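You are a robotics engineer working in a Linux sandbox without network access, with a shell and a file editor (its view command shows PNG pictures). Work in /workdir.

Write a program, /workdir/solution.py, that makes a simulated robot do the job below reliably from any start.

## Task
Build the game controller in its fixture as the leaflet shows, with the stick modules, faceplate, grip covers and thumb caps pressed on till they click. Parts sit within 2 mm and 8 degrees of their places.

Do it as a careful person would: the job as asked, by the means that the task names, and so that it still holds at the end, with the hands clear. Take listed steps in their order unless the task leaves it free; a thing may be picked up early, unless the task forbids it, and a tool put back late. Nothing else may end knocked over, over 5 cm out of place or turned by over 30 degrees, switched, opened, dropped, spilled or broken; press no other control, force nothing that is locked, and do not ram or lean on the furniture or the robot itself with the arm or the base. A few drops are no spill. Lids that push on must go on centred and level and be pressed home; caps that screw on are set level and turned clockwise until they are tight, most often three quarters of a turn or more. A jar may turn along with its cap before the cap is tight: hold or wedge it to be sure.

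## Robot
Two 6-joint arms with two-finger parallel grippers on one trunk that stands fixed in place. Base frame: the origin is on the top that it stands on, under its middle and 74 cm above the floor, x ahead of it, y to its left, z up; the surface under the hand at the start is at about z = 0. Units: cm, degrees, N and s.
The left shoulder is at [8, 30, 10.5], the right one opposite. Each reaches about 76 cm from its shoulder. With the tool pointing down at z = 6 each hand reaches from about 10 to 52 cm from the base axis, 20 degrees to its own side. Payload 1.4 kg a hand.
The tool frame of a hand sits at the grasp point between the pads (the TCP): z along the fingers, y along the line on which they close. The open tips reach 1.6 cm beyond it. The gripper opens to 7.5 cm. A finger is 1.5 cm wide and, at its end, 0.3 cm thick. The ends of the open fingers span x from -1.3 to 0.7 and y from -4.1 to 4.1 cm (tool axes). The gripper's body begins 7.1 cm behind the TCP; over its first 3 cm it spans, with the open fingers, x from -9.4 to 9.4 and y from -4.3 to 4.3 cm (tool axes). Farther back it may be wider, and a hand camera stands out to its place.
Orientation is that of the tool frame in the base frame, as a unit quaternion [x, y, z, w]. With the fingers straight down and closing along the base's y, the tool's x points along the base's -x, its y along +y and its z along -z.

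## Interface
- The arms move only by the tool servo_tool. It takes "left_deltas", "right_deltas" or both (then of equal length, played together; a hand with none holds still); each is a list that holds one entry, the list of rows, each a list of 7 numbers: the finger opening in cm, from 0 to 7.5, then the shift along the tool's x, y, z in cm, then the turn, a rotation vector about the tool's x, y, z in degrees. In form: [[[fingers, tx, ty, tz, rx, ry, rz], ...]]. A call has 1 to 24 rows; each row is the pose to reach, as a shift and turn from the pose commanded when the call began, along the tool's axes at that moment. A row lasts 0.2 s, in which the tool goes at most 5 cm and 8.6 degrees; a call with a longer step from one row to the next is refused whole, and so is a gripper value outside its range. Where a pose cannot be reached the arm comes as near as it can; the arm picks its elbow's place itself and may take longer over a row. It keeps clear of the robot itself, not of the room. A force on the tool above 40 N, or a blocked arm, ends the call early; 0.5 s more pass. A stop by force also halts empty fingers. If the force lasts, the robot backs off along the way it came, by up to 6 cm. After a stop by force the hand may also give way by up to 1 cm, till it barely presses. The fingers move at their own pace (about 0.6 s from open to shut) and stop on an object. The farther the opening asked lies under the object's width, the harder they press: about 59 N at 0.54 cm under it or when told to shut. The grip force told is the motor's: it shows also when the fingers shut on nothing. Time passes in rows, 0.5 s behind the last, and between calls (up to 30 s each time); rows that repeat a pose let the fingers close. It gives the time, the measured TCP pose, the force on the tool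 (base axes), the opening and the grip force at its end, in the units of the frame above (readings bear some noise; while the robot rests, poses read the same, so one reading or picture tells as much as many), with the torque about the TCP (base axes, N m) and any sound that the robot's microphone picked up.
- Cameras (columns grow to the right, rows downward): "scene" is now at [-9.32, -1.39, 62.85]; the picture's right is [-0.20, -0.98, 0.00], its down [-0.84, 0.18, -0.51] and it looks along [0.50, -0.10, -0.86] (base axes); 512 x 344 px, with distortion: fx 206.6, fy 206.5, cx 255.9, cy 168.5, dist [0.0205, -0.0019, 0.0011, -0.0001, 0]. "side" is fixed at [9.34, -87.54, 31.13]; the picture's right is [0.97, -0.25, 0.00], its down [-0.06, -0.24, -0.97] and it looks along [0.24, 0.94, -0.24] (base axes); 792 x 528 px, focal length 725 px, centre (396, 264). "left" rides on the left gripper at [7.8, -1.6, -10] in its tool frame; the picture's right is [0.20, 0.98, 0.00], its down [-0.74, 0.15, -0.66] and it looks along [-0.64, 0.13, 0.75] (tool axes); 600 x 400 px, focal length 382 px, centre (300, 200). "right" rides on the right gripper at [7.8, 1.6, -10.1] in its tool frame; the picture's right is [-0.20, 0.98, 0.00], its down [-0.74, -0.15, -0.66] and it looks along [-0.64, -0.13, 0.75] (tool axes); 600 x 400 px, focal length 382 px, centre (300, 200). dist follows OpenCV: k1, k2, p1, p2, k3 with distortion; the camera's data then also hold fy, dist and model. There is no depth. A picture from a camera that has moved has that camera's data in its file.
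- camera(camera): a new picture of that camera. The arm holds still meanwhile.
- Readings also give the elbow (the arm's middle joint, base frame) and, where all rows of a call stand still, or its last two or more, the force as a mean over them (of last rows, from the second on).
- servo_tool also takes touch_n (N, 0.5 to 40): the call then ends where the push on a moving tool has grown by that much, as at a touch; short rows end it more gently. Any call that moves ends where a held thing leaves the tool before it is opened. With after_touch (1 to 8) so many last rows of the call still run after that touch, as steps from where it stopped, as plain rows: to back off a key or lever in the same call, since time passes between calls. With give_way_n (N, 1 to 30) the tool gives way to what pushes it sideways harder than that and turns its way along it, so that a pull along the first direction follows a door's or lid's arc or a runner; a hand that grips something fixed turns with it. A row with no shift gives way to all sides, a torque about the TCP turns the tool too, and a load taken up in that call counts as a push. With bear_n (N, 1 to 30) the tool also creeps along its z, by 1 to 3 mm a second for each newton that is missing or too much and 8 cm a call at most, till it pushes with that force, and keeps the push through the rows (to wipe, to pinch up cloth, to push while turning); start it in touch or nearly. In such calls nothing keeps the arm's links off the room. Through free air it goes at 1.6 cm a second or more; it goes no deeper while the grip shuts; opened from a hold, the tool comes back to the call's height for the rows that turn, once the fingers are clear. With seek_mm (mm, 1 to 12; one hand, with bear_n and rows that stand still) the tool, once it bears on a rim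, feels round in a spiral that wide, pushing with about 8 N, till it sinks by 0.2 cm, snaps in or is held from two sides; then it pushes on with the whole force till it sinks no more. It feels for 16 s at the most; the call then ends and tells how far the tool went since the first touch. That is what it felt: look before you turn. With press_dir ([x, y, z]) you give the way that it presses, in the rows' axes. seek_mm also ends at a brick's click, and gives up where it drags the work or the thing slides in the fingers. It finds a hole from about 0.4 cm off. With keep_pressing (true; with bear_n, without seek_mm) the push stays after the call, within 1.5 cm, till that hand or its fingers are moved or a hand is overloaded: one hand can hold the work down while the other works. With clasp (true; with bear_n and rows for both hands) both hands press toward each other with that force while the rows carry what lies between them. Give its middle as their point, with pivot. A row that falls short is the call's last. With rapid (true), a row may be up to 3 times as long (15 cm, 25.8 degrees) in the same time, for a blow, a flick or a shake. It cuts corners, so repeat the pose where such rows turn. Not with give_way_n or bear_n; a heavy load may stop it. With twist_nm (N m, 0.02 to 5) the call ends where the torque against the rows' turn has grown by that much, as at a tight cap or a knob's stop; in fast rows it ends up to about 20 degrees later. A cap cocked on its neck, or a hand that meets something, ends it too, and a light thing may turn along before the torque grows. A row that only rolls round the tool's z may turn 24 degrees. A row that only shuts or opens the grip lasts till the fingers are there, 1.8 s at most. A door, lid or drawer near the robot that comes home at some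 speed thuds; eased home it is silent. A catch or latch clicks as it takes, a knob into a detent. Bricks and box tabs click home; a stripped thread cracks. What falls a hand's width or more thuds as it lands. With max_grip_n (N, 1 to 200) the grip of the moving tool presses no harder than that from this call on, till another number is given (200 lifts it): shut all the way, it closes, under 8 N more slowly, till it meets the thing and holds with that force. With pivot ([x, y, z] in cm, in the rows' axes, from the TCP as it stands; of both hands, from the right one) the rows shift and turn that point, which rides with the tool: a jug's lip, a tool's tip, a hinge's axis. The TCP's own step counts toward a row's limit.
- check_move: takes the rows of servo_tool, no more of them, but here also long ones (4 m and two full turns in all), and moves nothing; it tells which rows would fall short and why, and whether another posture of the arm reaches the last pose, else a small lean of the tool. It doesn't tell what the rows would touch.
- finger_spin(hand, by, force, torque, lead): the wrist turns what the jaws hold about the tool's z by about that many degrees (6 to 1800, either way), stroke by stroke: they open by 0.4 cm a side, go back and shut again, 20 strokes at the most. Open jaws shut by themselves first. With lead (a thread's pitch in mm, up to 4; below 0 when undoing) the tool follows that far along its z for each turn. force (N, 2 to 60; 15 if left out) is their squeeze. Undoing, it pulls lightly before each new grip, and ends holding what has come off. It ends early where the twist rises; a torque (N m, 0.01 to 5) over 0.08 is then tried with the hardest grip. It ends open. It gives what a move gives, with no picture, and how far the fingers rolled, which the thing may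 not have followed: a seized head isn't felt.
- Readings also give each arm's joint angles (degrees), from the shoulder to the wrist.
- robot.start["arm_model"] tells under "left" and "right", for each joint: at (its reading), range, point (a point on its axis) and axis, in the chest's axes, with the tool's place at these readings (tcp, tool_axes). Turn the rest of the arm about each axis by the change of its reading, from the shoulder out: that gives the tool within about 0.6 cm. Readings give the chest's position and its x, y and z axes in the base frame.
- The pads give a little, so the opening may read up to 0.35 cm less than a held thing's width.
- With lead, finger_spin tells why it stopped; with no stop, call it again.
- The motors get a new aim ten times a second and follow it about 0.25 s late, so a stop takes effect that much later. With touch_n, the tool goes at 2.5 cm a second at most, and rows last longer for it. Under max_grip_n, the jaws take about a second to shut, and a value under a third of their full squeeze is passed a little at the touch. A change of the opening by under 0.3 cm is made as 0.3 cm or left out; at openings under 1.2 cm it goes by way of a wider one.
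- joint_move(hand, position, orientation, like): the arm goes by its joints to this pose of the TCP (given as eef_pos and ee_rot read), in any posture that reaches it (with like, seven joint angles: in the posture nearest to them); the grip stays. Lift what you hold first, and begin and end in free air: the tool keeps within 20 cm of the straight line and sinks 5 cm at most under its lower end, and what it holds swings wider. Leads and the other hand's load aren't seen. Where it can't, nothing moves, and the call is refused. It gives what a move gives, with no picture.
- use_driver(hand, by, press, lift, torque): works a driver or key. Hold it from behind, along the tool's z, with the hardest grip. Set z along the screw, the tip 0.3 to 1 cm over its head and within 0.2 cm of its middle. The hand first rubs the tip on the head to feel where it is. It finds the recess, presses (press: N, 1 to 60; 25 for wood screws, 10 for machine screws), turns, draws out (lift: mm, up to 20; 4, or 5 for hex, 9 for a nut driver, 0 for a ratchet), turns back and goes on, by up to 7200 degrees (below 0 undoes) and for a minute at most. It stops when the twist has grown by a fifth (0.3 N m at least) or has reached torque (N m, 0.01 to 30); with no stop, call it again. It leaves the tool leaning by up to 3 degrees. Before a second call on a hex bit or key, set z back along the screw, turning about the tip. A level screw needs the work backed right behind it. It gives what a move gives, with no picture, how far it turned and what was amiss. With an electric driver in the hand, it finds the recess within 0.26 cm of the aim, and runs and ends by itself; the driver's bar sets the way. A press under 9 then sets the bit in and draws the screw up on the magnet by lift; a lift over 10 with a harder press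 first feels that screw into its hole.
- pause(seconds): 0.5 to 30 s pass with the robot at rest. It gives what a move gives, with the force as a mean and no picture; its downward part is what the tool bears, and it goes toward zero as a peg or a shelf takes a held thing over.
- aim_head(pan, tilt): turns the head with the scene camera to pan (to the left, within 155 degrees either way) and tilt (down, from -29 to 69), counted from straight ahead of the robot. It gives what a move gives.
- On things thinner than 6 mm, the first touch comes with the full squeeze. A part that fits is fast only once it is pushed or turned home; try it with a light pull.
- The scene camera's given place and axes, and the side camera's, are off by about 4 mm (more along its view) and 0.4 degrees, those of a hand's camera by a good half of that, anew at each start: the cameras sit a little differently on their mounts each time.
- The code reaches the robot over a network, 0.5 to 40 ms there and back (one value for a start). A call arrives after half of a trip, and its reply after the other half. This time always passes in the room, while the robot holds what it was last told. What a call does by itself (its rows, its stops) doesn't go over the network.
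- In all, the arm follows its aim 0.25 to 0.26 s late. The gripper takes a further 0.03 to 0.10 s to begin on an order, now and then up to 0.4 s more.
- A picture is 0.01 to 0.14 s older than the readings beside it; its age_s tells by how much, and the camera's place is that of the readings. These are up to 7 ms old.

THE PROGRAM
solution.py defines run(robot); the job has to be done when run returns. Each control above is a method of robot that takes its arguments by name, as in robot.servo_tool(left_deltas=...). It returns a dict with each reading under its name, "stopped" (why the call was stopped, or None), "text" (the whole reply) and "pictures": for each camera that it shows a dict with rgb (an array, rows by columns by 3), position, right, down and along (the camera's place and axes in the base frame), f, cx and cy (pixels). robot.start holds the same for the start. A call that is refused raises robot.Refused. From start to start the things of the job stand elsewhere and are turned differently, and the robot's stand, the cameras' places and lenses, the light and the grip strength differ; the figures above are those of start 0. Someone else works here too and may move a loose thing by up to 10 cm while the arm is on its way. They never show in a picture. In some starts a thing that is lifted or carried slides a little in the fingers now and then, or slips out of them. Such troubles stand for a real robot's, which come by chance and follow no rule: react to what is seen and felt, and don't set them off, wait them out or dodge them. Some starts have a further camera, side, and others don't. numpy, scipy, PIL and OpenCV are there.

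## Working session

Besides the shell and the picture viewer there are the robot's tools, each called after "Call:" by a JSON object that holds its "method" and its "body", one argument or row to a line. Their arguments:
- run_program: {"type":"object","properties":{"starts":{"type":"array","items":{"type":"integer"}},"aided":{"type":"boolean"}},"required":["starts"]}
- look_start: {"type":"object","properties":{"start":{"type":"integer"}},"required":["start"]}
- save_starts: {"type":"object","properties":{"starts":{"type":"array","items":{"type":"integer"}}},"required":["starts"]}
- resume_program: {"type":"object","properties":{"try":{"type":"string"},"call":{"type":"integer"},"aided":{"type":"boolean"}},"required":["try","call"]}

Start 0 reads:
time_s: 0.0
left_eef_pos: [39.72, 29.42, 11.9]
left_ee_rot: [-0.004, 1.0, -0.006, -0.002]
left_contact_force: [-0.4, 0.4, -0.7]
left_ft_torque: [-0.01, -0.02, 0.01]
left_grip_width: 7.5
left_grasp_force: 0.0
left_joint angles: [0.5, 24.7, 0.0, 75.7, 79.8, 89.3, 0.9]
left_elbow: [19.1, 29.9, 34.52]
right_eef_pos: [39.83, -29.42, 12.51]
right_ee_rot: [0.002, 1.0, 0.005, -0.004]
right_contact_force: [-0.1, 0.6, -1.4]
right_ft_torque: [-0.01, -0.01, 0.0]
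right_grip_width: 7.5
right_grasp_force: 0.1
right_joint angles: [0.6, 25.3, 0.0, 73.5, 81.6, 89.4, 0.9]
right_elbow: [19.29, -29.89, 34.4]
chest position: [-0.01, 0.0, 10.5]
chest axes: [[1.0, 0.0, 0.0], [0.0, 1.0, 0.0], [0.0, 0.0, 1.0]]
head pan, tilt: [-11.8, 59.2]
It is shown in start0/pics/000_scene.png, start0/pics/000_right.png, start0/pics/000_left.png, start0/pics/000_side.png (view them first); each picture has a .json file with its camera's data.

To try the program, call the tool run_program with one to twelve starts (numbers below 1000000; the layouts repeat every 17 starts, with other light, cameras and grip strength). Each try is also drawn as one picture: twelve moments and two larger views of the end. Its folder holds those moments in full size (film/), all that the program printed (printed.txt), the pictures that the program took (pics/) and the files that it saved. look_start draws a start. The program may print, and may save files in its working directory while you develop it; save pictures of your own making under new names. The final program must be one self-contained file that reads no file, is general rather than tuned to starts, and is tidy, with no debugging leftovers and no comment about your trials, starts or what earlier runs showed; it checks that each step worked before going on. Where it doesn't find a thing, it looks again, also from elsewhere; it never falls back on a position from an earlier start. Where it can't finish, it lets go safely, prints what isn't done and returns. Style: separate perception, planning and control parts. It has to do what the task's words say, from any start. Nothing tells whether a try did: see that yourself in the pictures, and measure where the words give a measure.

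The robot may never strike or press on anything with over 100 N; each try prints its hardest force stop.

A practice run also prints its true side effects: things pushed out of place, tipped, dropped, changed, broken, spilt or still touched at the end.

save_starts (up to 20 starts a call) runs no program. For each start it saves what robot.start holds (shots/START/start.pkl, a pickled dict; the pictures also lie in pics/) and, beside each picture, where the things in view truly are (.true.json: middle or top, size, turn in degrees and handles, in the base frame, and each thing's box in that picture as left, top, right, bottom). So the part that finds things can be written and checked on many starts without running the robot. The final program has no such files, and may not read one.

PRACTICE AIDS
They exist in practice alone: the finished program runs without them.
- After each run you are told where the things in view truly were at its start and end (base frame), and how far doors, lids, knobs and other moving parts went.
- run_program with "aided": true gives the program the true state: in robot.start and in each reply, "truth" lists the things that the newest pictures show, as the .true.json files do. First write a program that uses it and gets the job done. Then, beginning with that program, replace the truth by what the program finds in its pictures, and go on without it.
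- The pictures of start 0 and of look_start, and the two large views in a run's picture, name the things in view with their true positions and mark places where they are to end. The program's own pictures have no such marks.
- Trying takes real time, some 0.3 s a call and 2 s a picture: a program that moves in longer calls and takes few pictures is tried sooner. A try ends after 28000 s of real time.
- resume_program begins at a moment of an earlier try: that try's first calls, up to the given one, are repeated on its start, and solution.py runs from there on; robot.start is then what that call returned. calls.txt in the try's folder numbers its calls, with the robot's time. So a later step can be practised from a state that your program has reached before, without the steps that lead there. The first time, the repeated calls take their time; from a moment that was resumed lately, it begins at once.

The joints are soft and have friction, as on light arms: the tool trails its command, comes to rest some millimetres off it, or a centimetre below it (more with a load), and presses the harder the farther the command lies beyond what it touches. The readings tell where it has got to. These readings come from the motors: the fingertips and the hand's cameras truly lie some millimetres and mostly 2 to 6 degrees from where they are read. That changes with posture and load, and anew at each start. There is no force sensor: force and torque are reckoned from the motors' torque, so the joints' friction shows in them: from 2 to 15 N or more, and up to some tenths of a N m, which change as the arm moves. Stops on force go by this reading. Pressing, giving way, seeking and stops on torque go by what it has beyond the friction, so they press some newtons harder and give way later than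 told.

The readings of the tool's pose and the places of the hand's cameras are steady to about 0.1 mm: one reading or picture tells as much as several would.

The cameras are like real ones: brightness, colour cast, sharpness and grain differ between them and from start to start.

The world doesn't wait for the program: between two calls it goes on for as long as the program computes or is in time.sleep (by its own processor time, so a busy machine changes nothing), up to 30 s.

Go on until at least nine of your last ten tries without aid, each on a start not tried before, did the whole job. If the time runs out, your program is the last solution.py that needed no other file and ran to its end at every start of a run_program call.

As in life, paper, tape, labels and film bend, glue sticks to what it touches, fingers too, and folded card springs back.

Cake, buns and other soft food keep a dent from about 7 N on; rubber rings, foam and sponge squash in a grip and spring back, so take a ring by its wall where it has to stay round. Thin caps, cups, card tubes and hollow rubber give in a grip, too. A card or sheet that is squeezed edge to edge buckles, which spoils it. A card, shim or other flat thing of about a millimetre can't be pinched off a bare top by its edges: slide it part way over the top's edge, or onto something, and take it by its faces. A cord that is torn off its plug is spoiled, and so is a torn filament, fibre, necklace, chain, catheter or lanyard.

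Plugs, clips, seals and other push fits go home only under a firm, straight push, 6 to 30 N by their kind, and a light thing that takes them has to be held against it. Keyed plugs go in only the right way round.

```bash
cd /workdir; ls -laR . | head -50; nproc; free -g; python3 -c "import numpy, scipy, cv2, PIL; print(numpy.__version__, scipy.__version__, cv2.__version__, PIL.__version__)"; python3 --version; pip list 2>/dev/null
```

```text
.:
total 16
drwxr-xr-x  4 agent agent 4096 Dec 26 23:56 .
drwxr-xr-x 22 root  root  4096 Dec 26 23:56 ..
drwxr-xr-x  2 agent agent 4096 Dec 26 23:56 pics
drwxr-xr-x  3 agent agent 4096 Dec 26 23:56 start0

./pics:
total 8
drwxr-xr-x 2 agent agent 4096 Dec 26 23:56 .
drwxr-xr-x 4 agent agent 4096 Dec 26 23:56 ..

./start0:
total 12
drwxr-xr-x 3 agent agent 4096 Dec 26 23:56 .
drwxr-xr-x 4 agent agent 4096 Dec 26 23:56 ..
drwxr-xr-x 2 agent agent 4096 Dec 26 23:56 pics

./start0/pics:
total 1412
drwxr-xr-x 2 agent agent   4096 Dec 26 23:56 .
drwxr-xr-x 3 agent agent   4096 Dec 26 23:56 ..
-rw-r--r-- 1 agent agent    196 Jan  1  1970 000_left.json
-rw-r--r-- 1 agent agent 229497 Jan  1  1970 000_left.png
-rw-r--r-- 1 agent agent    195 Jan  1  1970 000_right.json
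-rw-r--r-- 1 agent agent 342613 Jan  1  1970 000_right.png
-rw-r--r-- 1 agent agent    275 Jan  1  1970 000_scene.json
-rw-r--r-- 1 agent agent 256360 Jan  1  1970 000_scene.png
-rw-r--r-- 1 agent agent    195 Jan  1  1970 000_side.json
-rw-r--r-- 1 agent agent 585106 Jan  1  1970 000_side.png
2
               total        used        free      shared  buff/cache   available
Mem:               3           0           3           0           0           3
Swap:              0           0           0
2.3.5 1.16.1 4.12.0 12.3.0
Python 3.13.15
```

View /workdir/start0/pics/000_scene.png

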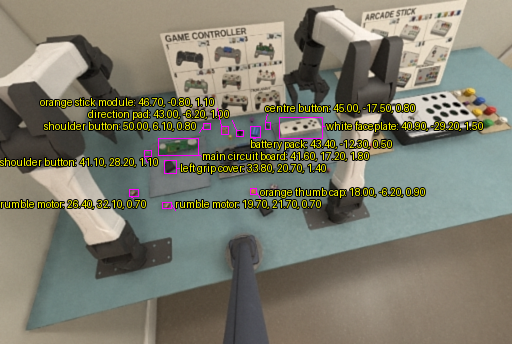

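View /workdir/start0/pics/000_right.png

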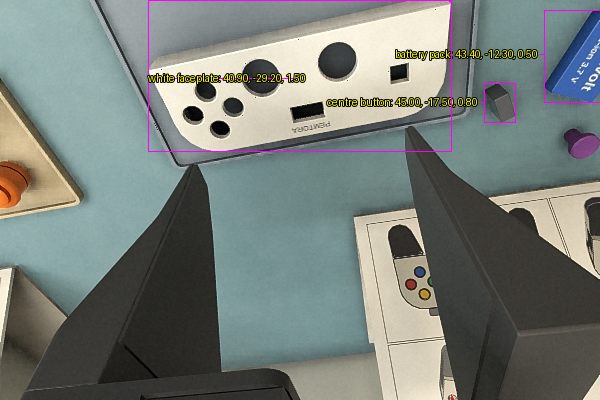

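View /workdir/start0/pics/000_left.png

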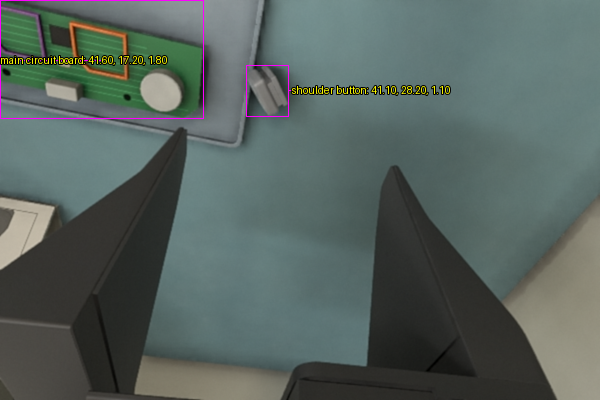

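View /workdir/start0/pics/000_side.png

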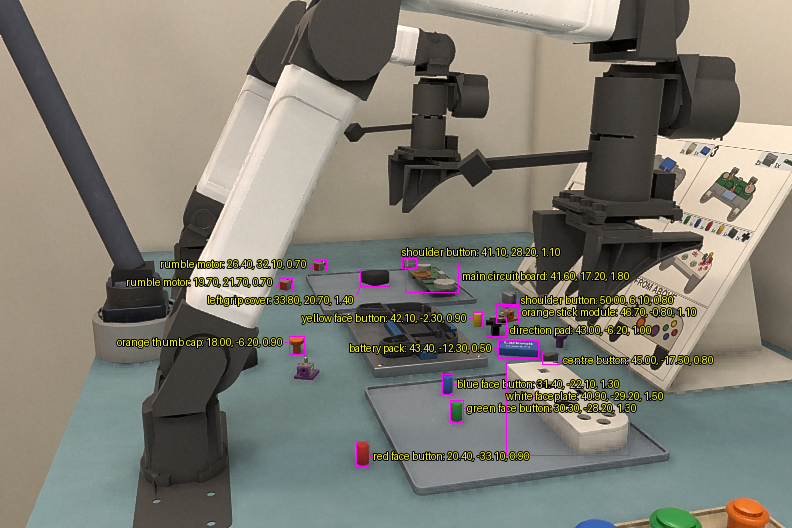

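Call:
{"method": "save_starts", "body": {
  "starts": [0,1,2,3,4,5,6,7,8,9,10,11,12,13,14,15,16]
}}

```text
shots/0: start.pkl, pics/000_scene.true.json, pics/000_right.true.json, pics/000_left.true.json, pics/000_side.true.json
shots/1: start.pkl, pics/000_scene.true.json, pics/000_right.true.json, pics/000_left.true.json, pics/000_side.true.json
shots/2: start.pkl, pics/000_scene.true.json, pics/000_right.true.json, pics/000_left.true.json, pics/000_side.true.json
shots/3: start.pkl, pics/000_scene.true.json, pics/000_right.true.json, pics/000_left.true.json, pics/000_side.true.json
shots/4: start.pkl, pics/000_scene.true.json, pics/000_right.true.json, pics/000_left.true.json, pics/000_side.true.json
shots/5: start.pkl, pics/000_scene.true.json, pics/000_right.true.json, pics/000_left.true.json, pics/000_side.true.json
shots/6: start.pkl, pics/000_scene.true.json, pics/000_right.true.json, pics/000_left.true.json, pics/000_side.true.json
shots/7: start.pkl, pics/000_scene.true.json, pics/000_right.true.json, pics/000_left.true.json, pics/000_side.true.json
shots/8: start.pkl, pics/000_scene.true.json, pics/000_right.true.json, pics/000_left.true.json, pics/000_side.true.json
shots/9: start.pkl, pics/000_scene.true.json, pics/000_right.true.json, pics/000_left.true.json, pics/000_side.true.json
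shots/10: start.pkl, pics/000_scene.true.json, pics/000_right.true.json, pics/000_left.true.json, pics/000_side.true.json
shots/11: start.pkl, pics/000_scene.true.json, pics/000_right.true.json, pics/000_left.true.json, pics/000_side.true.json
shots/12: start.pkl, pics/000_scene.true.json, pics/000_right.true.json, pics/000_left.true.json, pics/000_side.true.json
shots/13: start.pkl, pics/000_scene.true.json, pics/000_right.true.json, pics/000_left.true.json, pics/000_side.true.json
shots/14: start.pkl, pics/000_scene.true.json, pics/000_right.true.json, pics/000_left.true.json, pics/000_side.true.json
shots/15: start.pkl, pics/000_scene.true.json, pics/000_right.true.json, pics/000_left.true.json, pics/000_side.true.json
shots/16: start.pkl, pics/000_scene.true.json, pics/000_right.true.json, pics/000_left.true.json, pics/000_side.true.json
```

```bash
cd /workdir; cat start0/pics/*.json; echo; ls -R shots | head -40
```

```text
{"position": [32.06, 27.94, 22.01], "right": [-0.2098, 0.9776, -0.0103], "down": [0.7396, 0.1656, 0.6523], "along": [0.6395, 0.1292, -0.7578], "f": 381.8, "cx": 300.0, "cy": 200.0, "age_s": 0.112}{"position": [32.17, -27.95, 22.73], "right": [0.2063, 0.9785, 0.0085], "down": [0.7424, -0.1621, 0.65], "along": [0.6374, -0.1278, -0.7599], "f": 381.8, "cx": 300.0, "cy": 200.0, "age_s": 0.084}{"position": [-9.32, -1.39, 62.85], "right": [-0.2041, -0.9789, 0.0], "down": [-0.8406, 0.1753, -0.5125], "along": [0.5017, -0.1046, -0.8587], "f": 206.6, "cx": 255.9, "cy": 168.5, "fy": 206.5, "dist": [0.0205, -0.0019, 0.0011, -0.0001, 0], "model": "radial", "age_s": 0.103}{"position": [9.34, -87.54, 31.13], "right": [0.9689, -0.2474, 0.0], "down": [-0.0604, -0.2367, -0.9697], "along": [0.2399, 0.9396, -0.2442], "f": 725.3, "cx": 396.0, "cy": 264.0, "age_s":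 0.109}
shots:
0
1
10
11
12
13
14
15
16
2
3
4
5
6
7
8
9

shots/0:
pics
start.pkl

shots/0/pics:
000_left.json
000_left.png
000_left.true.json
000_right.json
000_right.png
000_right.true.json
000_scene.json
000_scene.png
000_scene.true.json
000_side.json
000_side.png
000_side.true.json

shots/1:
pics
start.pkl
```

```bash
cd /workdir; cat shots/0/pics/000_scene.true.json; echo; cat shots/0/pics/000_side.true.json; echo; python3 -c "
import pickle
d=pickle.load(open('shots/0/start.pkl','rb'))
for k,v in d.items():
    if k=='pictures':
        for c,p in v.items(): print(c,{a:(b if a!='rgb' else b.shape) for a,b in p.items()})
    else: print(k,':',v)
"
```

```text
{"time_s": 0.0, "things": [{"name": "battery pack", "centre": [43.4, -12.3, 0.5], "size": [4.6, 3.0, 0.9], "yaw": -24.0, "tilt": 0, "foot_top_z": [0.0, 0.9], "box": [250, 126, 260, 137]}, {"name": "main circuit board", "centre": [41.6, 17.2, 1.8], "size": [14.4, 4.4, 1.0], "yaw": -90.0, "tilt": 0, "foot_top_z": [1.3, 2.3], "box": [158, 138, 198, 155]}, {"name": "rumble motor", "centre": [19.7, 21.7, 0.7], "size": [1.6, 2.1, 1.5], "yaw": 141.0, "tilt": 0, "foot_top_z": [0.0, 1.5], "box": [162, 202, 171, 208]}, {"name": "shoulder button", "centre": [41.1, 28.2, 1.1], "size": [2.4, 1.3, 1.6], "yaw": -147.0, "tilt": 24, "foot_top_z": [-0.1, 2.4], "box": [144, 150, 151, 156]}, {"name": "rumble motor", "centre": [26.4, 32.1, 0.7], "size": [1.6, 2.1, 1.5], "yaw": 128.0, "tilt": 0, "foot_top_z": [0.0, 1.5], "box": [129, 189, 138, 196]}, {"name": "shoulder button", "centre": [50.0, 6.1, 0.8], "size": [2.4, 1.3, 1.6], "yaw": 97.0, "tilt": 0, "foot_top_z": [0.0, 1.6], "box": [203, 123, 210, 129]}, {"name": "yellow face button", "centre": [42.1, -2.3, 0.9], "size": [1.1, 1.1, 1.8], "yaw": -110.0, "tilt": 0, "foot_top_z":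 [0.0, 1.8]}, {"name": "red face button", "centre": [20.4, -33.1, 0.9], "size": [1.1, 1.1, 1.8], "yaw": -147.0, "tilt": 0, "foot_top_z": [0.0, 1.8]}, {"name": "blue face button", "centre": [31.4, -22.1, 1.3], "size": [1.1, 1.1, 1.8], "yaw": 135.0, "tilt": 0, "foot_top_z": [0.4, 2.2]}, {"name": "green face button", "centre": [30.3, -28.2, 1.3], "size": [1.1, 1.1, 1.8], "yaw": 12.0, "tilt": 0, "foot_top_z": [0.4, 2.2]}, {"name": "direction pad", "centre": [43.0, -6.2, 1.0], "size": [2.6, 2.6, 2.0], "yaw": 174.0, "tilt": 0, "foot_top_z": [0.0, 2.0], "box": [236, 130, 243, 136]}, {"name": "centre button", "centre": [45.0, -17.5, 0.8], "size": [1.8, 0.9, 1.6], "yaw": 21.0, "tilt": 0, "foot_top_z": [0.0, 1.6], "box": [265, 122, 270, 129]}, {"name": "white faceplate", "centre": [40.9, -29.2, 1.5], "size": [15.8, 5.7, 2.1], "yaw": -90.0, "tilt": 0, "foot_top_z": [0.4, 2.5], "box": [279, 117, 322, 138]}, {"name": "orange stick module", "centre": [46.7, -0.8, 1.1], "size": [2.4, 2.1, 2.2], "yaw": -163.0, "tilt": 0, "foot_top_z": [0.0, 2.2], "box": [221, 126, 228, 134]}, {"name": "orange thumb cap", "centre": [18.0, -6.2, 0.9], "size": [1.8, 1.8, 1.8], "yaw": 178.0, "tilt": 0, "foot_top_z": [0.0, 1.8], "box": [250, 188, 256, 194]}, {"name": "left grip cover", "centre": [33.8, 20.7, 1.4], "size": [3.6, 3.8, 1.9], "yaw": 116.0, "tilt": 0, "foot_top_z": [0.4, 2.3], "box": [164, 160, 176, 173]}]}
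{"time_s": 0.0, "things": [{"name": "battery pack", "centre": [43.4, -12.3, 0.5], "size": [4.6, 3.0, 0.9], "yaw": -24.0, "tilt": 0, "foot_top_z": [0.0, 0.9], "box": [498, 340, 538, 358]}, {"name": "main circuit board", "centre": [41.6, 17.2, 1.8], "size": [14.4, 4.4, 1.0], "yaw": -90.0, "tilt": 0, "foot_top_z": [1.3, 2.3], "box": [405, 263, 458, 292]}, {"name": "rumble motor", "centre": [19.7, 21.7, 0.7], "size": [1.6, 2.1, 1.5], "yaw": 141.0, "tilt": 0, "foot_top_z": [0.0, 1.5], "box": [279, 278, 292, 291]}, {"name": "shoulder button", "centre": [41.1, 28.2, 1.1], "size": [2.4, 1.3, 1.6], "yaw": -147.0, "tilt": 24, "foot_top_z": [-0.1, 2.4], "box": [402, 258, 416, 268]}, {"name": "rumble motor", "centre": [26.4, 32.1, 0.7], "size": [1.6, 2.1, 1.5], "yaw": 128.0, "tilt": 0, "foot_top_z": [0.0, 1.5], "box": [313, 260, 326, 271]}, {"name": "shoulder button", "centre": [50.0, 6.1, 0.8], "size": [2.4, 1.3, 1.6], "yaw": 97.0, "tilt": 0, "foot_top_z": [0.0, 1.6], "box": [501, 291, 517, 306]}, {"name": "yellow face button", "centre": [42.1, -2.3, 0.9], "size": [1.1, 1.1, 1.8], "yaw": -110.0, "tilt": 0, "foot_top_z": [0.0, 1.8], "box": [473, 312, 482, 327]}, {"name": "red face button", "centre": [20.4, -33.1, 0.9], "size": [1.1, 1.1, 1.8], "yaw": -147.0, "tilt": 0, "foot_top_z": [0.0, 1.8], "box": [356, 441, 369, 466]}, {"name": "blue face button", "centre": [31.4, -22.1, 1.3], "size": [1.1, 1.1, 1.8], "yaw": 135.0, "tilt": 0, "foot_top_z": [0.4, 2.2], "box": [442, 374, 453, 394]}, {"name": "green face button", "centre": [30.3, -28.2, 1.3], "size": [1.1, 1.1, 1.8], "yaw": 12.0, "tilt": 0, "foot_top_z": [0.4, 2.2], "box": [450, 400, 463, 422]}, {"name": "direction pad", "centre": [43.0, -6.2, 1.0], "size": [2.6, 2.6, 2.0], "yaw": 174.0, "tilt": 0, "foot_top_z": [0.0, 2.0], "box":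 [485, 317, 506, 336]}, {"name": "centre button", "centre": [45.0, -17.5, 0.8], "size": [1.8, 0.9, 1.6], "yaw": 21.0, "tilt": 0, "foot_top_z": [0.0, 1.6], "box": [542, 351, 559, 364]}, {"name": "white faceplate", "centre": [40.9, -29.2, 1.5], "size": [15.8, 5.7, 2.1], "yaw": -90.0, "tilt": 0, "foot_top_z": [0.4, 2.5], "box": [506, 361, 629, 455]}, {"name": "orange stick module", "centre": [46.7, -0.8, 1.1], "size": [2.4, 2.1, 2.2], "yaw": -163.0, "tilt": 0, "foot_top_z": [0.0, 2.2], "box": [496, 304, 518, 323]}, {"name": "orange thumb cap", "centre": [18.0, -6.2, 0.9], "size": [1.8, 1.8, 1.8], "yaw": 178.0, "tilt": 0, "foot_top_z": [0.0, 1.8], "box": [289, 336, 304, 354]}, {"name": "left grip cover", "centre": [33.8, 20.7, 1.4], "size": [3.6, 3.8, 1.9], "yaw": 116.0, "tilt": 0, "foot_top_z": [0.4, 2.3], "box": [360, 269, 389, 286]}]}
stopped : None
text : time_s: 0.0
left_eef_pos: [39.72, 29.42, 11.9]
left_ee_rot: [-0.004, 1.0, -0.006, -0.002]
left_contact_force: [-0.4, 0.4, -0.7]
left_ft_torque: [-0.01, -0.02, 0.01]
left_grip_width: 7.5
left_grasp_force: 0.0
left_joint angles: [0.5, 24.7, 0.0, 75.7, 79.8, 89.3, 0.9]
left_elbow: [19.1, 29.9, 34.52]
right_eef_pos: [39.83, -29.42, 12.51]
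right_ee_rot: [0.002, 1.0, 0.005, -0.004]
right_contact_force: [-0.1, 0.6, -1.4]
right_ft_torque: [-0.01, -0.01, 0.0]
right_grip_width: 7.5
right_grasp_force: 0.1
right_joint angles: [0.6, 25.3, 0.0, 73.5, 81.6, 89.4, 0.9]
right_elbow: [19.29, -29.89, 34.4]
chest position: [-0.01, 0.0, 10.5]
chest axes: [[1.0, 0.0, 0.0], [0.0, 1.0, 0.0], [0.0, 0.0, 1.0]]
head pan, tilt: [-11.8, 59.2]
time_s : 0.0
left_eef_pos : [39.72, 29.42, 11.9]
left_ee_rot : [-0.004, 1.0, -0.006, -0.002]
left_contact_force : [-0.4, 0.4, -0.7]
left_ft_torque : [-0.01, -0.02, 0.01]
left_grip_width : 7.5
left_grasp_force : 0.0
left_joint angles : [0.5, 24.7, 0.0, 75.7, 79.8, 89.3, 0.9]
left_elbow : [19.1, 29.9, 34.52]
right_eef_pos : [39.83, -29.42, 12.51]
right_ee_rot : [0.002, 1.0, 0.005, -0.004]
right_contact_force : [-0.1, 0.6, -1.4]
right_ft_torque : [-0.01, -0.01, 0.0]
right_grip_width : 7.5
right_grasp_force : 0.1
right_joint angles : [0.6, 25.3, 0.0, 73.5, 81.6, 89.4, 0.9]
right_elbow : [19.29, -29.89, 34.4]
chest position : [-0.01, 0.0, 10.5]
chest axes : [[1.0, 0.0, 0.0], [0.0, 1.0, 0.0], [0.0, 0.0, 1.0]]
head pan, tilt : [-11.8, 59.2]
scene {'position': array([-9.32, -1.39, 62.85]), 'right': array([-0.2041, -0.9789,  0.    ]), 'down': array([-0.8406,  0.1753, -0.5125]), 'along': array([ 0.5017, -0.1046, -0.8587]), 'f': 206.6, 'cx': 255.9, 'cy': 168.5, 'fy': 206.5, 'dist': array([ 0.0205, -0.0019,  0.0011, -0.0001,  0.    ]), 'model': 'radial', 'age_s': 0.103, 'rgb': (344, 512, 3)}
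right {'position': array([ 32.17, -27.95,  22.73]), 'right': array([0.2063, 0.9785, 0.0085]), 'down': array([ 0.7424, -0.1621,  0.65  ]), 'along': array([ 0.6374, -0.1278, -0.7599]), 'f': 381.8, 'cx': 300.0, 'cy': 200.0, 'age_s': 0.084, 'rgb': (400, 600, 3)}
left {'position': array([32.06, 27.94, 22.01]), 'right': array([-0.2098,  0.9776, -0.0103]), 'down': array([0.7396, 0.1656, 0.6523]), 'along': array([ 0.6395,  0.1292, -0.7578]), 'f': 381.8, 'cx': 300.0, 'cy': 200.0, 'age_s': 0.112, 'rgb': (400, 600, 3)}
side {'position': array([  9.34, -87.54,  31.13]), 'right': array([ 0.9689, -0.2474,  0.    ]), 'down': array([-0.0604, -0.2367, -0.9697]), 'along': array([ 0.2399,  0.9396, -0.2442]), 'f': 725.3, 'cx': 396.0, 'cy': 264.0, 'age_s': 0.109, 'rgb': (528, 792, 3)}
arm_model : {'left': {'at': [0.53, 24.75, 0.0, 75.73, 79.77, 89.33, 0.89], 'range': [[-148.0, 173.0], [-88.0, 118.0], [0.0, 0.0], [2.0, 175.0], [-88.0, 88.0], [2.0, 178.0], [-118.0, 118.0]], 'point': [[6.0, 30.0, -4.09], [8.0, 29.98, 0.0], [8.0, 29.98, 0.0], [19.05, 29.88, 23.98], [44.23, 29.64, 25.42], [48.15, 29.61, 18.01], [44.19, 29.61, 14.49]], 'axis': [[0.0, 0.0, -1.0], [0.0092, 1.0, 0.0], [0.0, 0.0, 0.0], [0.0092, 1.0, 0.0], [0.0092, 1.0, 0.0], [1.0, -0.0092, -0.0042], [0.0043, 0.0116, 0.9999]], 'slides': [False, False, False, False, False, False, False], 'tcp': [39.73, 29.43, 1.41], 'tool_axes': [[-1.0, -0.0063, 0.0044], [-0.0063, 0.9999, -0.0115], [-0.0043, -0.0116, -0.9999]]}, 'right': {'at': [0.62, 25.34, 0.0, 73.53, 81.56, 89.42, 0.87], 'range': [[-148.0, 173.0], [-88.0, 118.0], [0.0, 0.0], [2.0, 175.0], [-88.0, 88.0], [2.0, 178.0], [-118.0, 118.0]], 'point': [[6.0, -30.0, -4.09], [8.0, -29.98, 0.0], [8.0, -29.98, 0.0], [19.3, -29.85, 23.86], [44.43, -29.58, 26.01], [48.32, -29.54, 18.59], [44.35, -29.55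, 15.08]], 'axis': [[0.0, 0.0, 1.0], [-0.0109, 0.9999, 0.0], [0.0, 0.0, 0.0], [-0.0109, 0.9999, 0.0], [-0.0109, 0.9999, 0.0], [-0.9999, -0.0109, 0.0074], [-0.0075, 0.0101, -0.9999]], 'slides': [False, False, False, False, False, False, False], 'tcp': [39.85, -29.4, 2.02], 'tool_axes': [[-1.0, 0.0043, 0.0076], [0.0044, 0.9999, 0.0101], [-0.0075, 0.0101, -0.9999]]}}
```

View /workdir/shots/0/pics/000_scene.png

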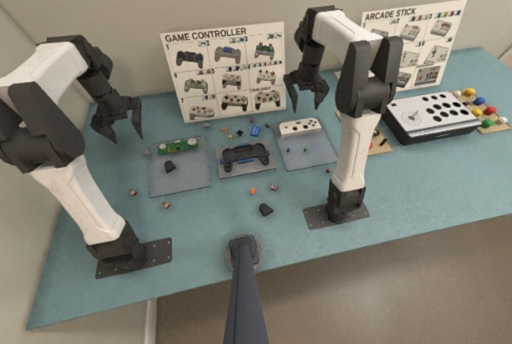

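```bash
cd /workdir; mkdir -p dev/v; cat > dev/mont.py <<'E'
import sys,cv2,numpy as np
def mont(ims,cols,scale=1):
    ims=[cv2.resize(i,None,fx=scale,fy=scale,interpolation=cv2.INTER_CUBIC if scale>1 else cv2.INTER_AREA) for i in ims]
    h=max(i.shape[0] for i in ims);w=max(i.shape[1] for i in ims)
    rows=(len(ims)+cols-1)//cols
    o=np.zeros((rows*h,cols*w,3),np.uint8)
    for k,i in enumerate(ims):
        o[k//cols*h:k//cols*h+i.shape[0],k%cols*w:k%cols*w+i.shape[1]]=i
    return o
if __name__=='__main__':
    out=sys.argv[1];cols=int(sys.argv[2]);sc=float(sys.argv[3])
    ims=[]
    for f in sys.argv[4:]:
        i=cv2.imread(f); cv2.putText(i,'/'.join(f.split('/')[-3:])[-34:],(3,12),0,0.4,(0,255,255),1); ims.append(i)
    cv2.imwrite(out,mont(ims,cols,sc))
E
python3 dev/mont.py dev/v/a.png 3 1.2 shots/{1,2,3,4,5,6,7,8,9}/pics/000_scene.png
python3 dev/mont.py dev/v/b.png 3 1.2 shots/{10,11,12,13,14,15,16}/pics/000_scene.png
python3 - <<'E'
import json,glob
for s in range(17):
    T={}
    for f in glob.glob(f'shots/{s}/pics/*.true.json'):
        for t in json.load(open(f))['things']:
            T[(t['name'],tuple(t['centre']))]=t
    print('---',s,len(T))
    if s<4:
      for k in sorted(T):
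        t=T[k]; print('  ',{a:b for a,b in t.items() if a not in('box',)})
E
```

```text
--- 0 16
   {'name': 'battery pack', 'centre': [43.4, -12.3, 0.5], 'size': [4.6, 3.0, 0.9], 'yaw': -24.0, 'tilt': 0, 'foot_top_z': [0.0, 0.9]}
   {'name': 'blue face button', 'centre': [31.4, -22.1, 1.3], 'size': [1.1, 1.1, 1.8], 'yaw': 135.0, 'tilt': 0, 'foot_top_z': [0.4, 2.2]}
   {'name': 'centre button', 'centre': [45.0, -17.5, 0.8], 'size': [1.8, 0.9, 1.6], 'yaw': 21.0, 'tilt': 0, 'foot_top_z': [0.0, 1.6]}
   {'name': 'direction pad', 'centre': [43.0, -6.2, 1.0], 'size': [2.6, 2.6, 2.0], 'yaw': 174.0, 'tilt': 0, 'foot_top_z': [0.0, 2.0]}
   {'name': 'green face button', 'centre': [30.3, -28.2, 1.3], 'size': [1.1, 1.1, 1.8], 'yaw': 12.0, 'tilt': 0, 'foot_top_z': [0.4, 2.2]}
   {'name': 'left grip cover', 'centre': [33.8, 20.7, 1.4], 'size': [3.6, 3.8, 1.9], 'yaw': 116.0, 'tilt': 0, 'foot_top_z': [0.4, 2.3]}
   {'name': 'main circuit board', 'centre': [41.6, 17.2, 1.8], 'size': [14.4, 4.4, 1.0], 'yaw': -90.0, 'tilt': 0, 'foot_top_z': [1.3, 2.3]}
   {'name': 'orange stick module', 'centre': [46.7, -0.8, 1.1], 'size': [2.4, 2.1, 2.2], 'yaw': -163.0, 'tilt': 0, 'foot_top_z': [0.0, 2.2]}
   {'name': 'orange thumb cap', 'centre': [18.0, -6.2, 0.9], 'size': [1.8, 1.8, 1.8], 'yaw': 178.0, 'tilt': 0, 'foot_top_z': [0.0, 1.8]}
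   {'name': 'red face button', 'centre': [20.4, -33.1, 0.9], 'size': [1.1, 1.1, 1.8], 'yaw': -147.0, 'tilt': 0, 'foot_top_z': [0.0, 1.8]}
   {'name': 'rumble motor', 'centre': [19.7, 21.7, 0.7], 'size': [1.6, 2.1, 1.5], 'yaw': 141.0, 'tilt': 0, 'foot_top_z': [0.0, 1.5]}
   {'name': 'rumble motor', 'centre': [26.4, 32.1, 0.7], 'size': [1.6, 2.1, 1.5], 'yaw': 128.0, 'tilt': 0, 'foot_top_z': [0.0, 1.5]}
   {'name': 'shoulder button', 'centre': [41.1, 28.2, 1.1], 'size': [2.4, 1.3, 1.6], 'yaw': -147.0, 'tilt': 24, 'foot_top_z': [-0.1, 2.4]}
   {'name': 'shoulder button', 'centre': [50.0, 6.1, 0.8], 'size': [2.4, 1.3, 1.6], 'yaw': 97.0, 'tilt': 0, 'foot_top_z': [0.0, 1.6]}
   {'name': 'white faceplate', 'centre': [40.9, -29.2, 1.5], 'size': [15.8, 5.7, 2.1], 'yaw': -90.0, 'tilt': 0, 'foot_top_z': [0.4, 2.5]}
   {'name': 'yellow face button', 'centre': [42.1, -2.3, 0.9], 'size': [1.1, 1.1, 1.8], 'yaw': -110.0, 'tilt': 0, 'foot_top_z': [0.0, 1.8]}
--- 1 16
   {'name': 'battery pack', 'centre': [31.5, 25.4, 0.5], 'size': [4.6, 3.0, 0.9], 'yaw': -9.0, 'tilt': 0, 'foot_top_z': [0.0, 0.9]}
   {'name': 'blue face button', 'centre': [39.2, -9.9, 0.9], 'size': [1.1, 1.1, 1.8], 'yaw': -2.0, 'tilt': 0, 'foot_top_z': [0.0, 1.8]}
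   {'name': 'centre button', 'centre': [52.6, -40.7, 0.8], 'size': [1.8, 0.9, 1.6], 'yaw': 52.0, 'tilt': 0, 'foot_top_z': [0.0, 1.6]}
   {'name': 'direction pad', 'centre': [42.8, -13.9, 1.0], 'size': [2.6, 2.6, 2.0], 'yaw': -152.0, 'tilt': 0, 'foot_top_z': [0.0, 2.0]}
   {'name': 'green face button', 'centre': [20.1, -34.9, 0.9], 'size': [1.1, 1.1, 1.8], 'yaw': -14.0, 'tilt': 0, 'foot_top_z': [0.0, 1.8]}
   {'name': 'left grip cover', 'centre': [18.1, 13.1, 1.0], 'size': [3.6, 3.8, 1.9], 'yaw': -125.0, 'tilt': 0, 'foot_top_z': [0.0, 1.9]}
   {'name': 'main circuit board', 'centre': [41.6, 7.2, 1.8], 'size': [14.4, 4.4, 1.0], 'yaw': -90.0, 'tilt': 0, 'foot_top_z': [1.3, 2.3]}
   {'name': 'orange stick module', 'centre': [33.7, 15.3, 1.5], 'size': [2.4, 2.1, 2.2], 'yaw': 81.0, 'tilt': 0, 'foot_top_z': [0.4, 2.6]}
   {'name': 'orange thumb cap', 'centre': [48.2, -39.8, 0.9], 'size': [1.8, 1.8, 1.8], 'yaw': -54.0, 'tilt': 0, 'foot_top_z': [0.0, 1.8]}
   {'name': 'red face button', 'centre': [19.1, -51.0, 0.9], 'size': [1.1, 1.1, 1.8], 'yaw': -50.0, 'tilt': 0, 'foot_top_z': [0.0, 1.8]}
   {'name': 'rumble motor', 'centre': [22.6, 20.6, 0.7], 'size': [1.6, 2.1, 1.5], 'yaw': -63.0, 'tilt': 0, 'foot_top_z': [0.0, 1.5]}
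   {'name': 'rumble motor', 'centre': [43.3, 24.6, 0.7], 'size': [1.6, 2.1, 1.5], 'yaw': -119.0, 'tilt': 0, 'foot_top_z': [0.0, 1.5]}
   {'name': 'shoulder button', 'centre': [18.2, -16.1, 0.8], 'size': [2.4, 1.3, 1.6], 'yaw': -61.0, 'tilt': 0, 'foot_top_z': [0.0, 1.6]}
   {'name': 'shoulder button', 'centre': [29.4, -27.0, 0.8], 'size': [2.4, 1.3, 1.6], 'yaw': 164.0, 'tilt': 0, 'foot_top_z': [0.0, 1.6]}
   {'name': 'white faceplate', 'centre': [40.9, -39.2, 1.5], 'size': [15.8, 5.7, 2.1], 'yaw': -90.0, 'tilt': 0, 'foot_top_z': [0.4, 2.5]}
   {'name': 'yellow face button', 'centre': [43.7, -20.2, 0.9], 'size': [1.1, 1.1, 1.8], 'yaw': -153.0, 'tilt': 0, 'foot_top_z': [0.0, 1.8]}
--- 2 16
   {'name': 'battery pack', 'centre': [13.1, 6.0, 0.5], 'size': [4.6, 3.0, 0.9], 'yaw': 175.0, 'tilt': 0, 'foot_top_z': [0.0, 0.9]}
   {'name': 'blue face button', 'centre': [15.3, -41.9, 0.9], 'size': [1.1, 1.1, 1.8], 'yaw': 74.0, 'tilt': 0, 'foot_top_z': [0.0, 1.8]}
   {'name': 'centre button', 'centre': [15.9, -51.2, 0.8], 'size': [1.8, 0.9, 1.6], 'yaw': 99.0, 'tilt': 0, 'foot_top_z': [0.0, 1.6]}
   {'name': 'direction pad', 'centre': [46.7, -9.3, 1.0], 'size': [2.6, 2.6, 2.0], 'yaw': -107.0, 'tilt': 0, 'foot_top_z': [0.0, 2.0]}
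   {'name': 'green face button', 'centre': [31.2, -42.7, 1.3], 'size': [1.1, 1.1, 1.8], 'yaw': 89.0, 'tilt': 0, 'foot_top_z': [0.4, 2.2]}
   {'name': 'left grip cover', 'centre': [26.4, -0.2, 1.4], 'size': [3.6, 3.8, 1.9], 'yaw': 37.0, 'tilt': 0, 'foot_top_z': [0.4, 2.3]}
   {'name': 'main circuit board', 'centre': [41.6, 7.2, 1.8], 'size': [14.4, 4.4, 1.0], 'yaw': -90.0, 'tilt': 0, 'foot_top_z': [1.3, 2.3]}
   {'name': 'orange stick module', 'centre': [62.1, -1.1, 1.1], 'size': [2.4, 2.1, 2.2], 'yaw': 152.0, 'tilt': 0, 'foot_top_z': [0.0, 2.2]}
   {'name': 'orange thumb cap', 'centre': [20.8, -8.0, 0.9], 'size': [1.8, 1.8, 1.8], 'yaw': -170.0, 'tilt': 0, 'foot_top_z': [0.0, 1.8]}
   {'name': 'red face button', 'centre': [26.2, -47.5, 1.3], 'size': [1.1, 1.1, 1.8], 'yaw': 12.0, 'tilt': 0, 'foot_top_z': [0.4, 2.2]}
   {'name': 'rumble motor', 'centre': [19.3, 8.5, 0.7], 'size': [1.6, 2.1, 1.5], 'yaw': -59.0, 'tilt': 0, 'foot_top_z': [0.0, 1.5]}
   {'name': 'rumble motor', 'centre': [41.0, 20.2, 0.7], 'size': [1.6, 2.1, 1.5], 'yaw': -75.0, 'tilt': 0, 'foot_top_z': [0.0, 1.5]}
   {'name': 'shoulder button', 'centre': [17.0, -20.3, 0.8], 'size': [2.4, 1.3, 1.6], 'yaw': 124.0, 'tilt': 0, 'foot_top_z': [0.0, 1.6]}
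   {'name': 'shoulder button', 'centre': [48.3, -1.7, 0.8], 'size': [2.4, 1.3, 1.6], 'yaw': -51.0, 'tilt': 0, 'foot_top_z': [0.0, 1.6]}
   {'name': 'white faceplate', 'centre': [40.9, -39.2, 1.5], 'size': [15.8, 5.7, 2.1], 'yaw': -90.0, 'tilt': 0, 'foot_top_z': [0.4, 2.5]}
   {'name': 'yellow face button', 'centre': [43.2, -15.1, 0.9], 'size': [1.1, 1.1, 1.8], 'yaw': -99.0, 'tilt': 0, 'foot_top_z': [0.0, 1.8]}
--- 3 16
   {'name': 'battery pack', 'centre': [18.9, 51.5, 0.5], 'size': [4.6, 3.0, 0.9], 'yaw': -117.0, 'tilt': 0, 'foot_top_z': [0.0, 0.9]}
   {'name': 'blue face button', 'centre': [29.5, -4.6, 1.3], 'size': [1.1, 1.1, 1.8], 'yaw': 60.0, 'tilt': 0, 'foot_top_z': [0.4, 2.2]}
   {'name': 'centre button', 'centre': [25.1, -22.3, 0.8], 'size': [1.8, 0.9, 1.6], 'yaw': 1.0, 'tilt': 0, 'foot_top_z': [0.0, 1.6]}
   {'name': 'direction pad', 'centre': [19.2, 24.9, 1.0], 'size': [2.6, 2.6, 2.0], 'yaw': -52.0, 'tilt': 0, 'foot_top_z': [0.0, 2.0]}
   {'name': 'left grip cover', 'centre': [45.2, 52.3, 1.0], 'size': [3.6, 3.8, 1.9], 'yaw': -3.0, 'tilt': 0, 'foot_top_z': [0.0, 1.9]}
   {'name': 'main circuit board', 'centre': [41.6, 37.2, 1.8], 'size': [14.4, 4.4, 1.0], 'yaw': -90.0, 'tilt': 0, 'foot_top_z': [1.3, 2.3]}
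   {'name': 'orange stick module', 'centre': [45.8, 11.2, 1.1], 'size': [2.4, 2.1, 2.2], 'yaw': -75.0, 'tilt': 0, 'foot_top_z': [0.0, 2.2]}
   {'name': 'orange thumb cap', 'centre': [44.2, 4.9, 0.9], 'size': [1.8, 1.8, 1.8], 'yaw': 82.0, 'tilt': 0, 'foot_top_z': [0.0, 1.8]}
   {'name': 'purple stick module', 'centre': [32.9, 55.9, 1.1], 'size': [2.4, 2.1, 2.2], 'yaw': 174.0, 'tilt': 0, 'foot_top_z': [0.0, 2.2]}
   {'name': 'red face button', 'centre': [5.5, -15.8, 0.9], 'size': [1.1, 1.1, 1.8], 'yaw': -166.0, 'tilt': 0, 'foot_top_z': [0.0, 1.8]}
   {'name': 'rumble motor', 'centre': [21.6, 12.8, 0.7], 'size': [1.6, 2.1, 1.5], 'yaw': 13.0, 'tilt': 0, 'foot_top_z': [0.0, 1.5]}
   {'name': 'rumble motor', 'centre': [42.8, 23.5, 0.7], 'size': [1.6, 2.1, 1.5], 'yaw': 61.0, 'tilt': 0, 'foot_top_z': [0.0, 1.5]}
   {'name': 'shoulder button', 'centre': [17.6, 15.8, 0.8], 'size': [2.4, 1.3, 1.6], 'yaw': 149.0, 'tilt': 0, 'foot_top_z': [0.0, 1.6]}
   {'name': 'shoulder button', 'centre': [46.9, 21.1, 0.8], 'size': [2.4, 1.3, 1.6], 'yaw': -9.0, 'tilt': 0, 'foot_top_z': [0.0, 1.6]}
   {'name': 'white faceplate', 'centre': [17.4, -1.3, 1.1], 'size': [15.8, 5.7, 2.1], 'yaw': -72.0, 'tilt': 0, 'foot_top_z': [0.0, 2.1]}
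   {'name': 'yellow face button', 'centre': [43.0, 14.9, 0.9], 'size': [1.1, 1.1, 1.8], 'yaw': -109.0, 'tilt': 0, 'foot_top_z': [0.0, 1.8]}
--- 4 16
--- 5 16
--- 6 16
--- 7 16
--- 8 16
--- 9 16
--- 10 16
--- 11 16
--- 12 16
--- 13 16
--- 14 16
--- 15 16
--- 16 16
```

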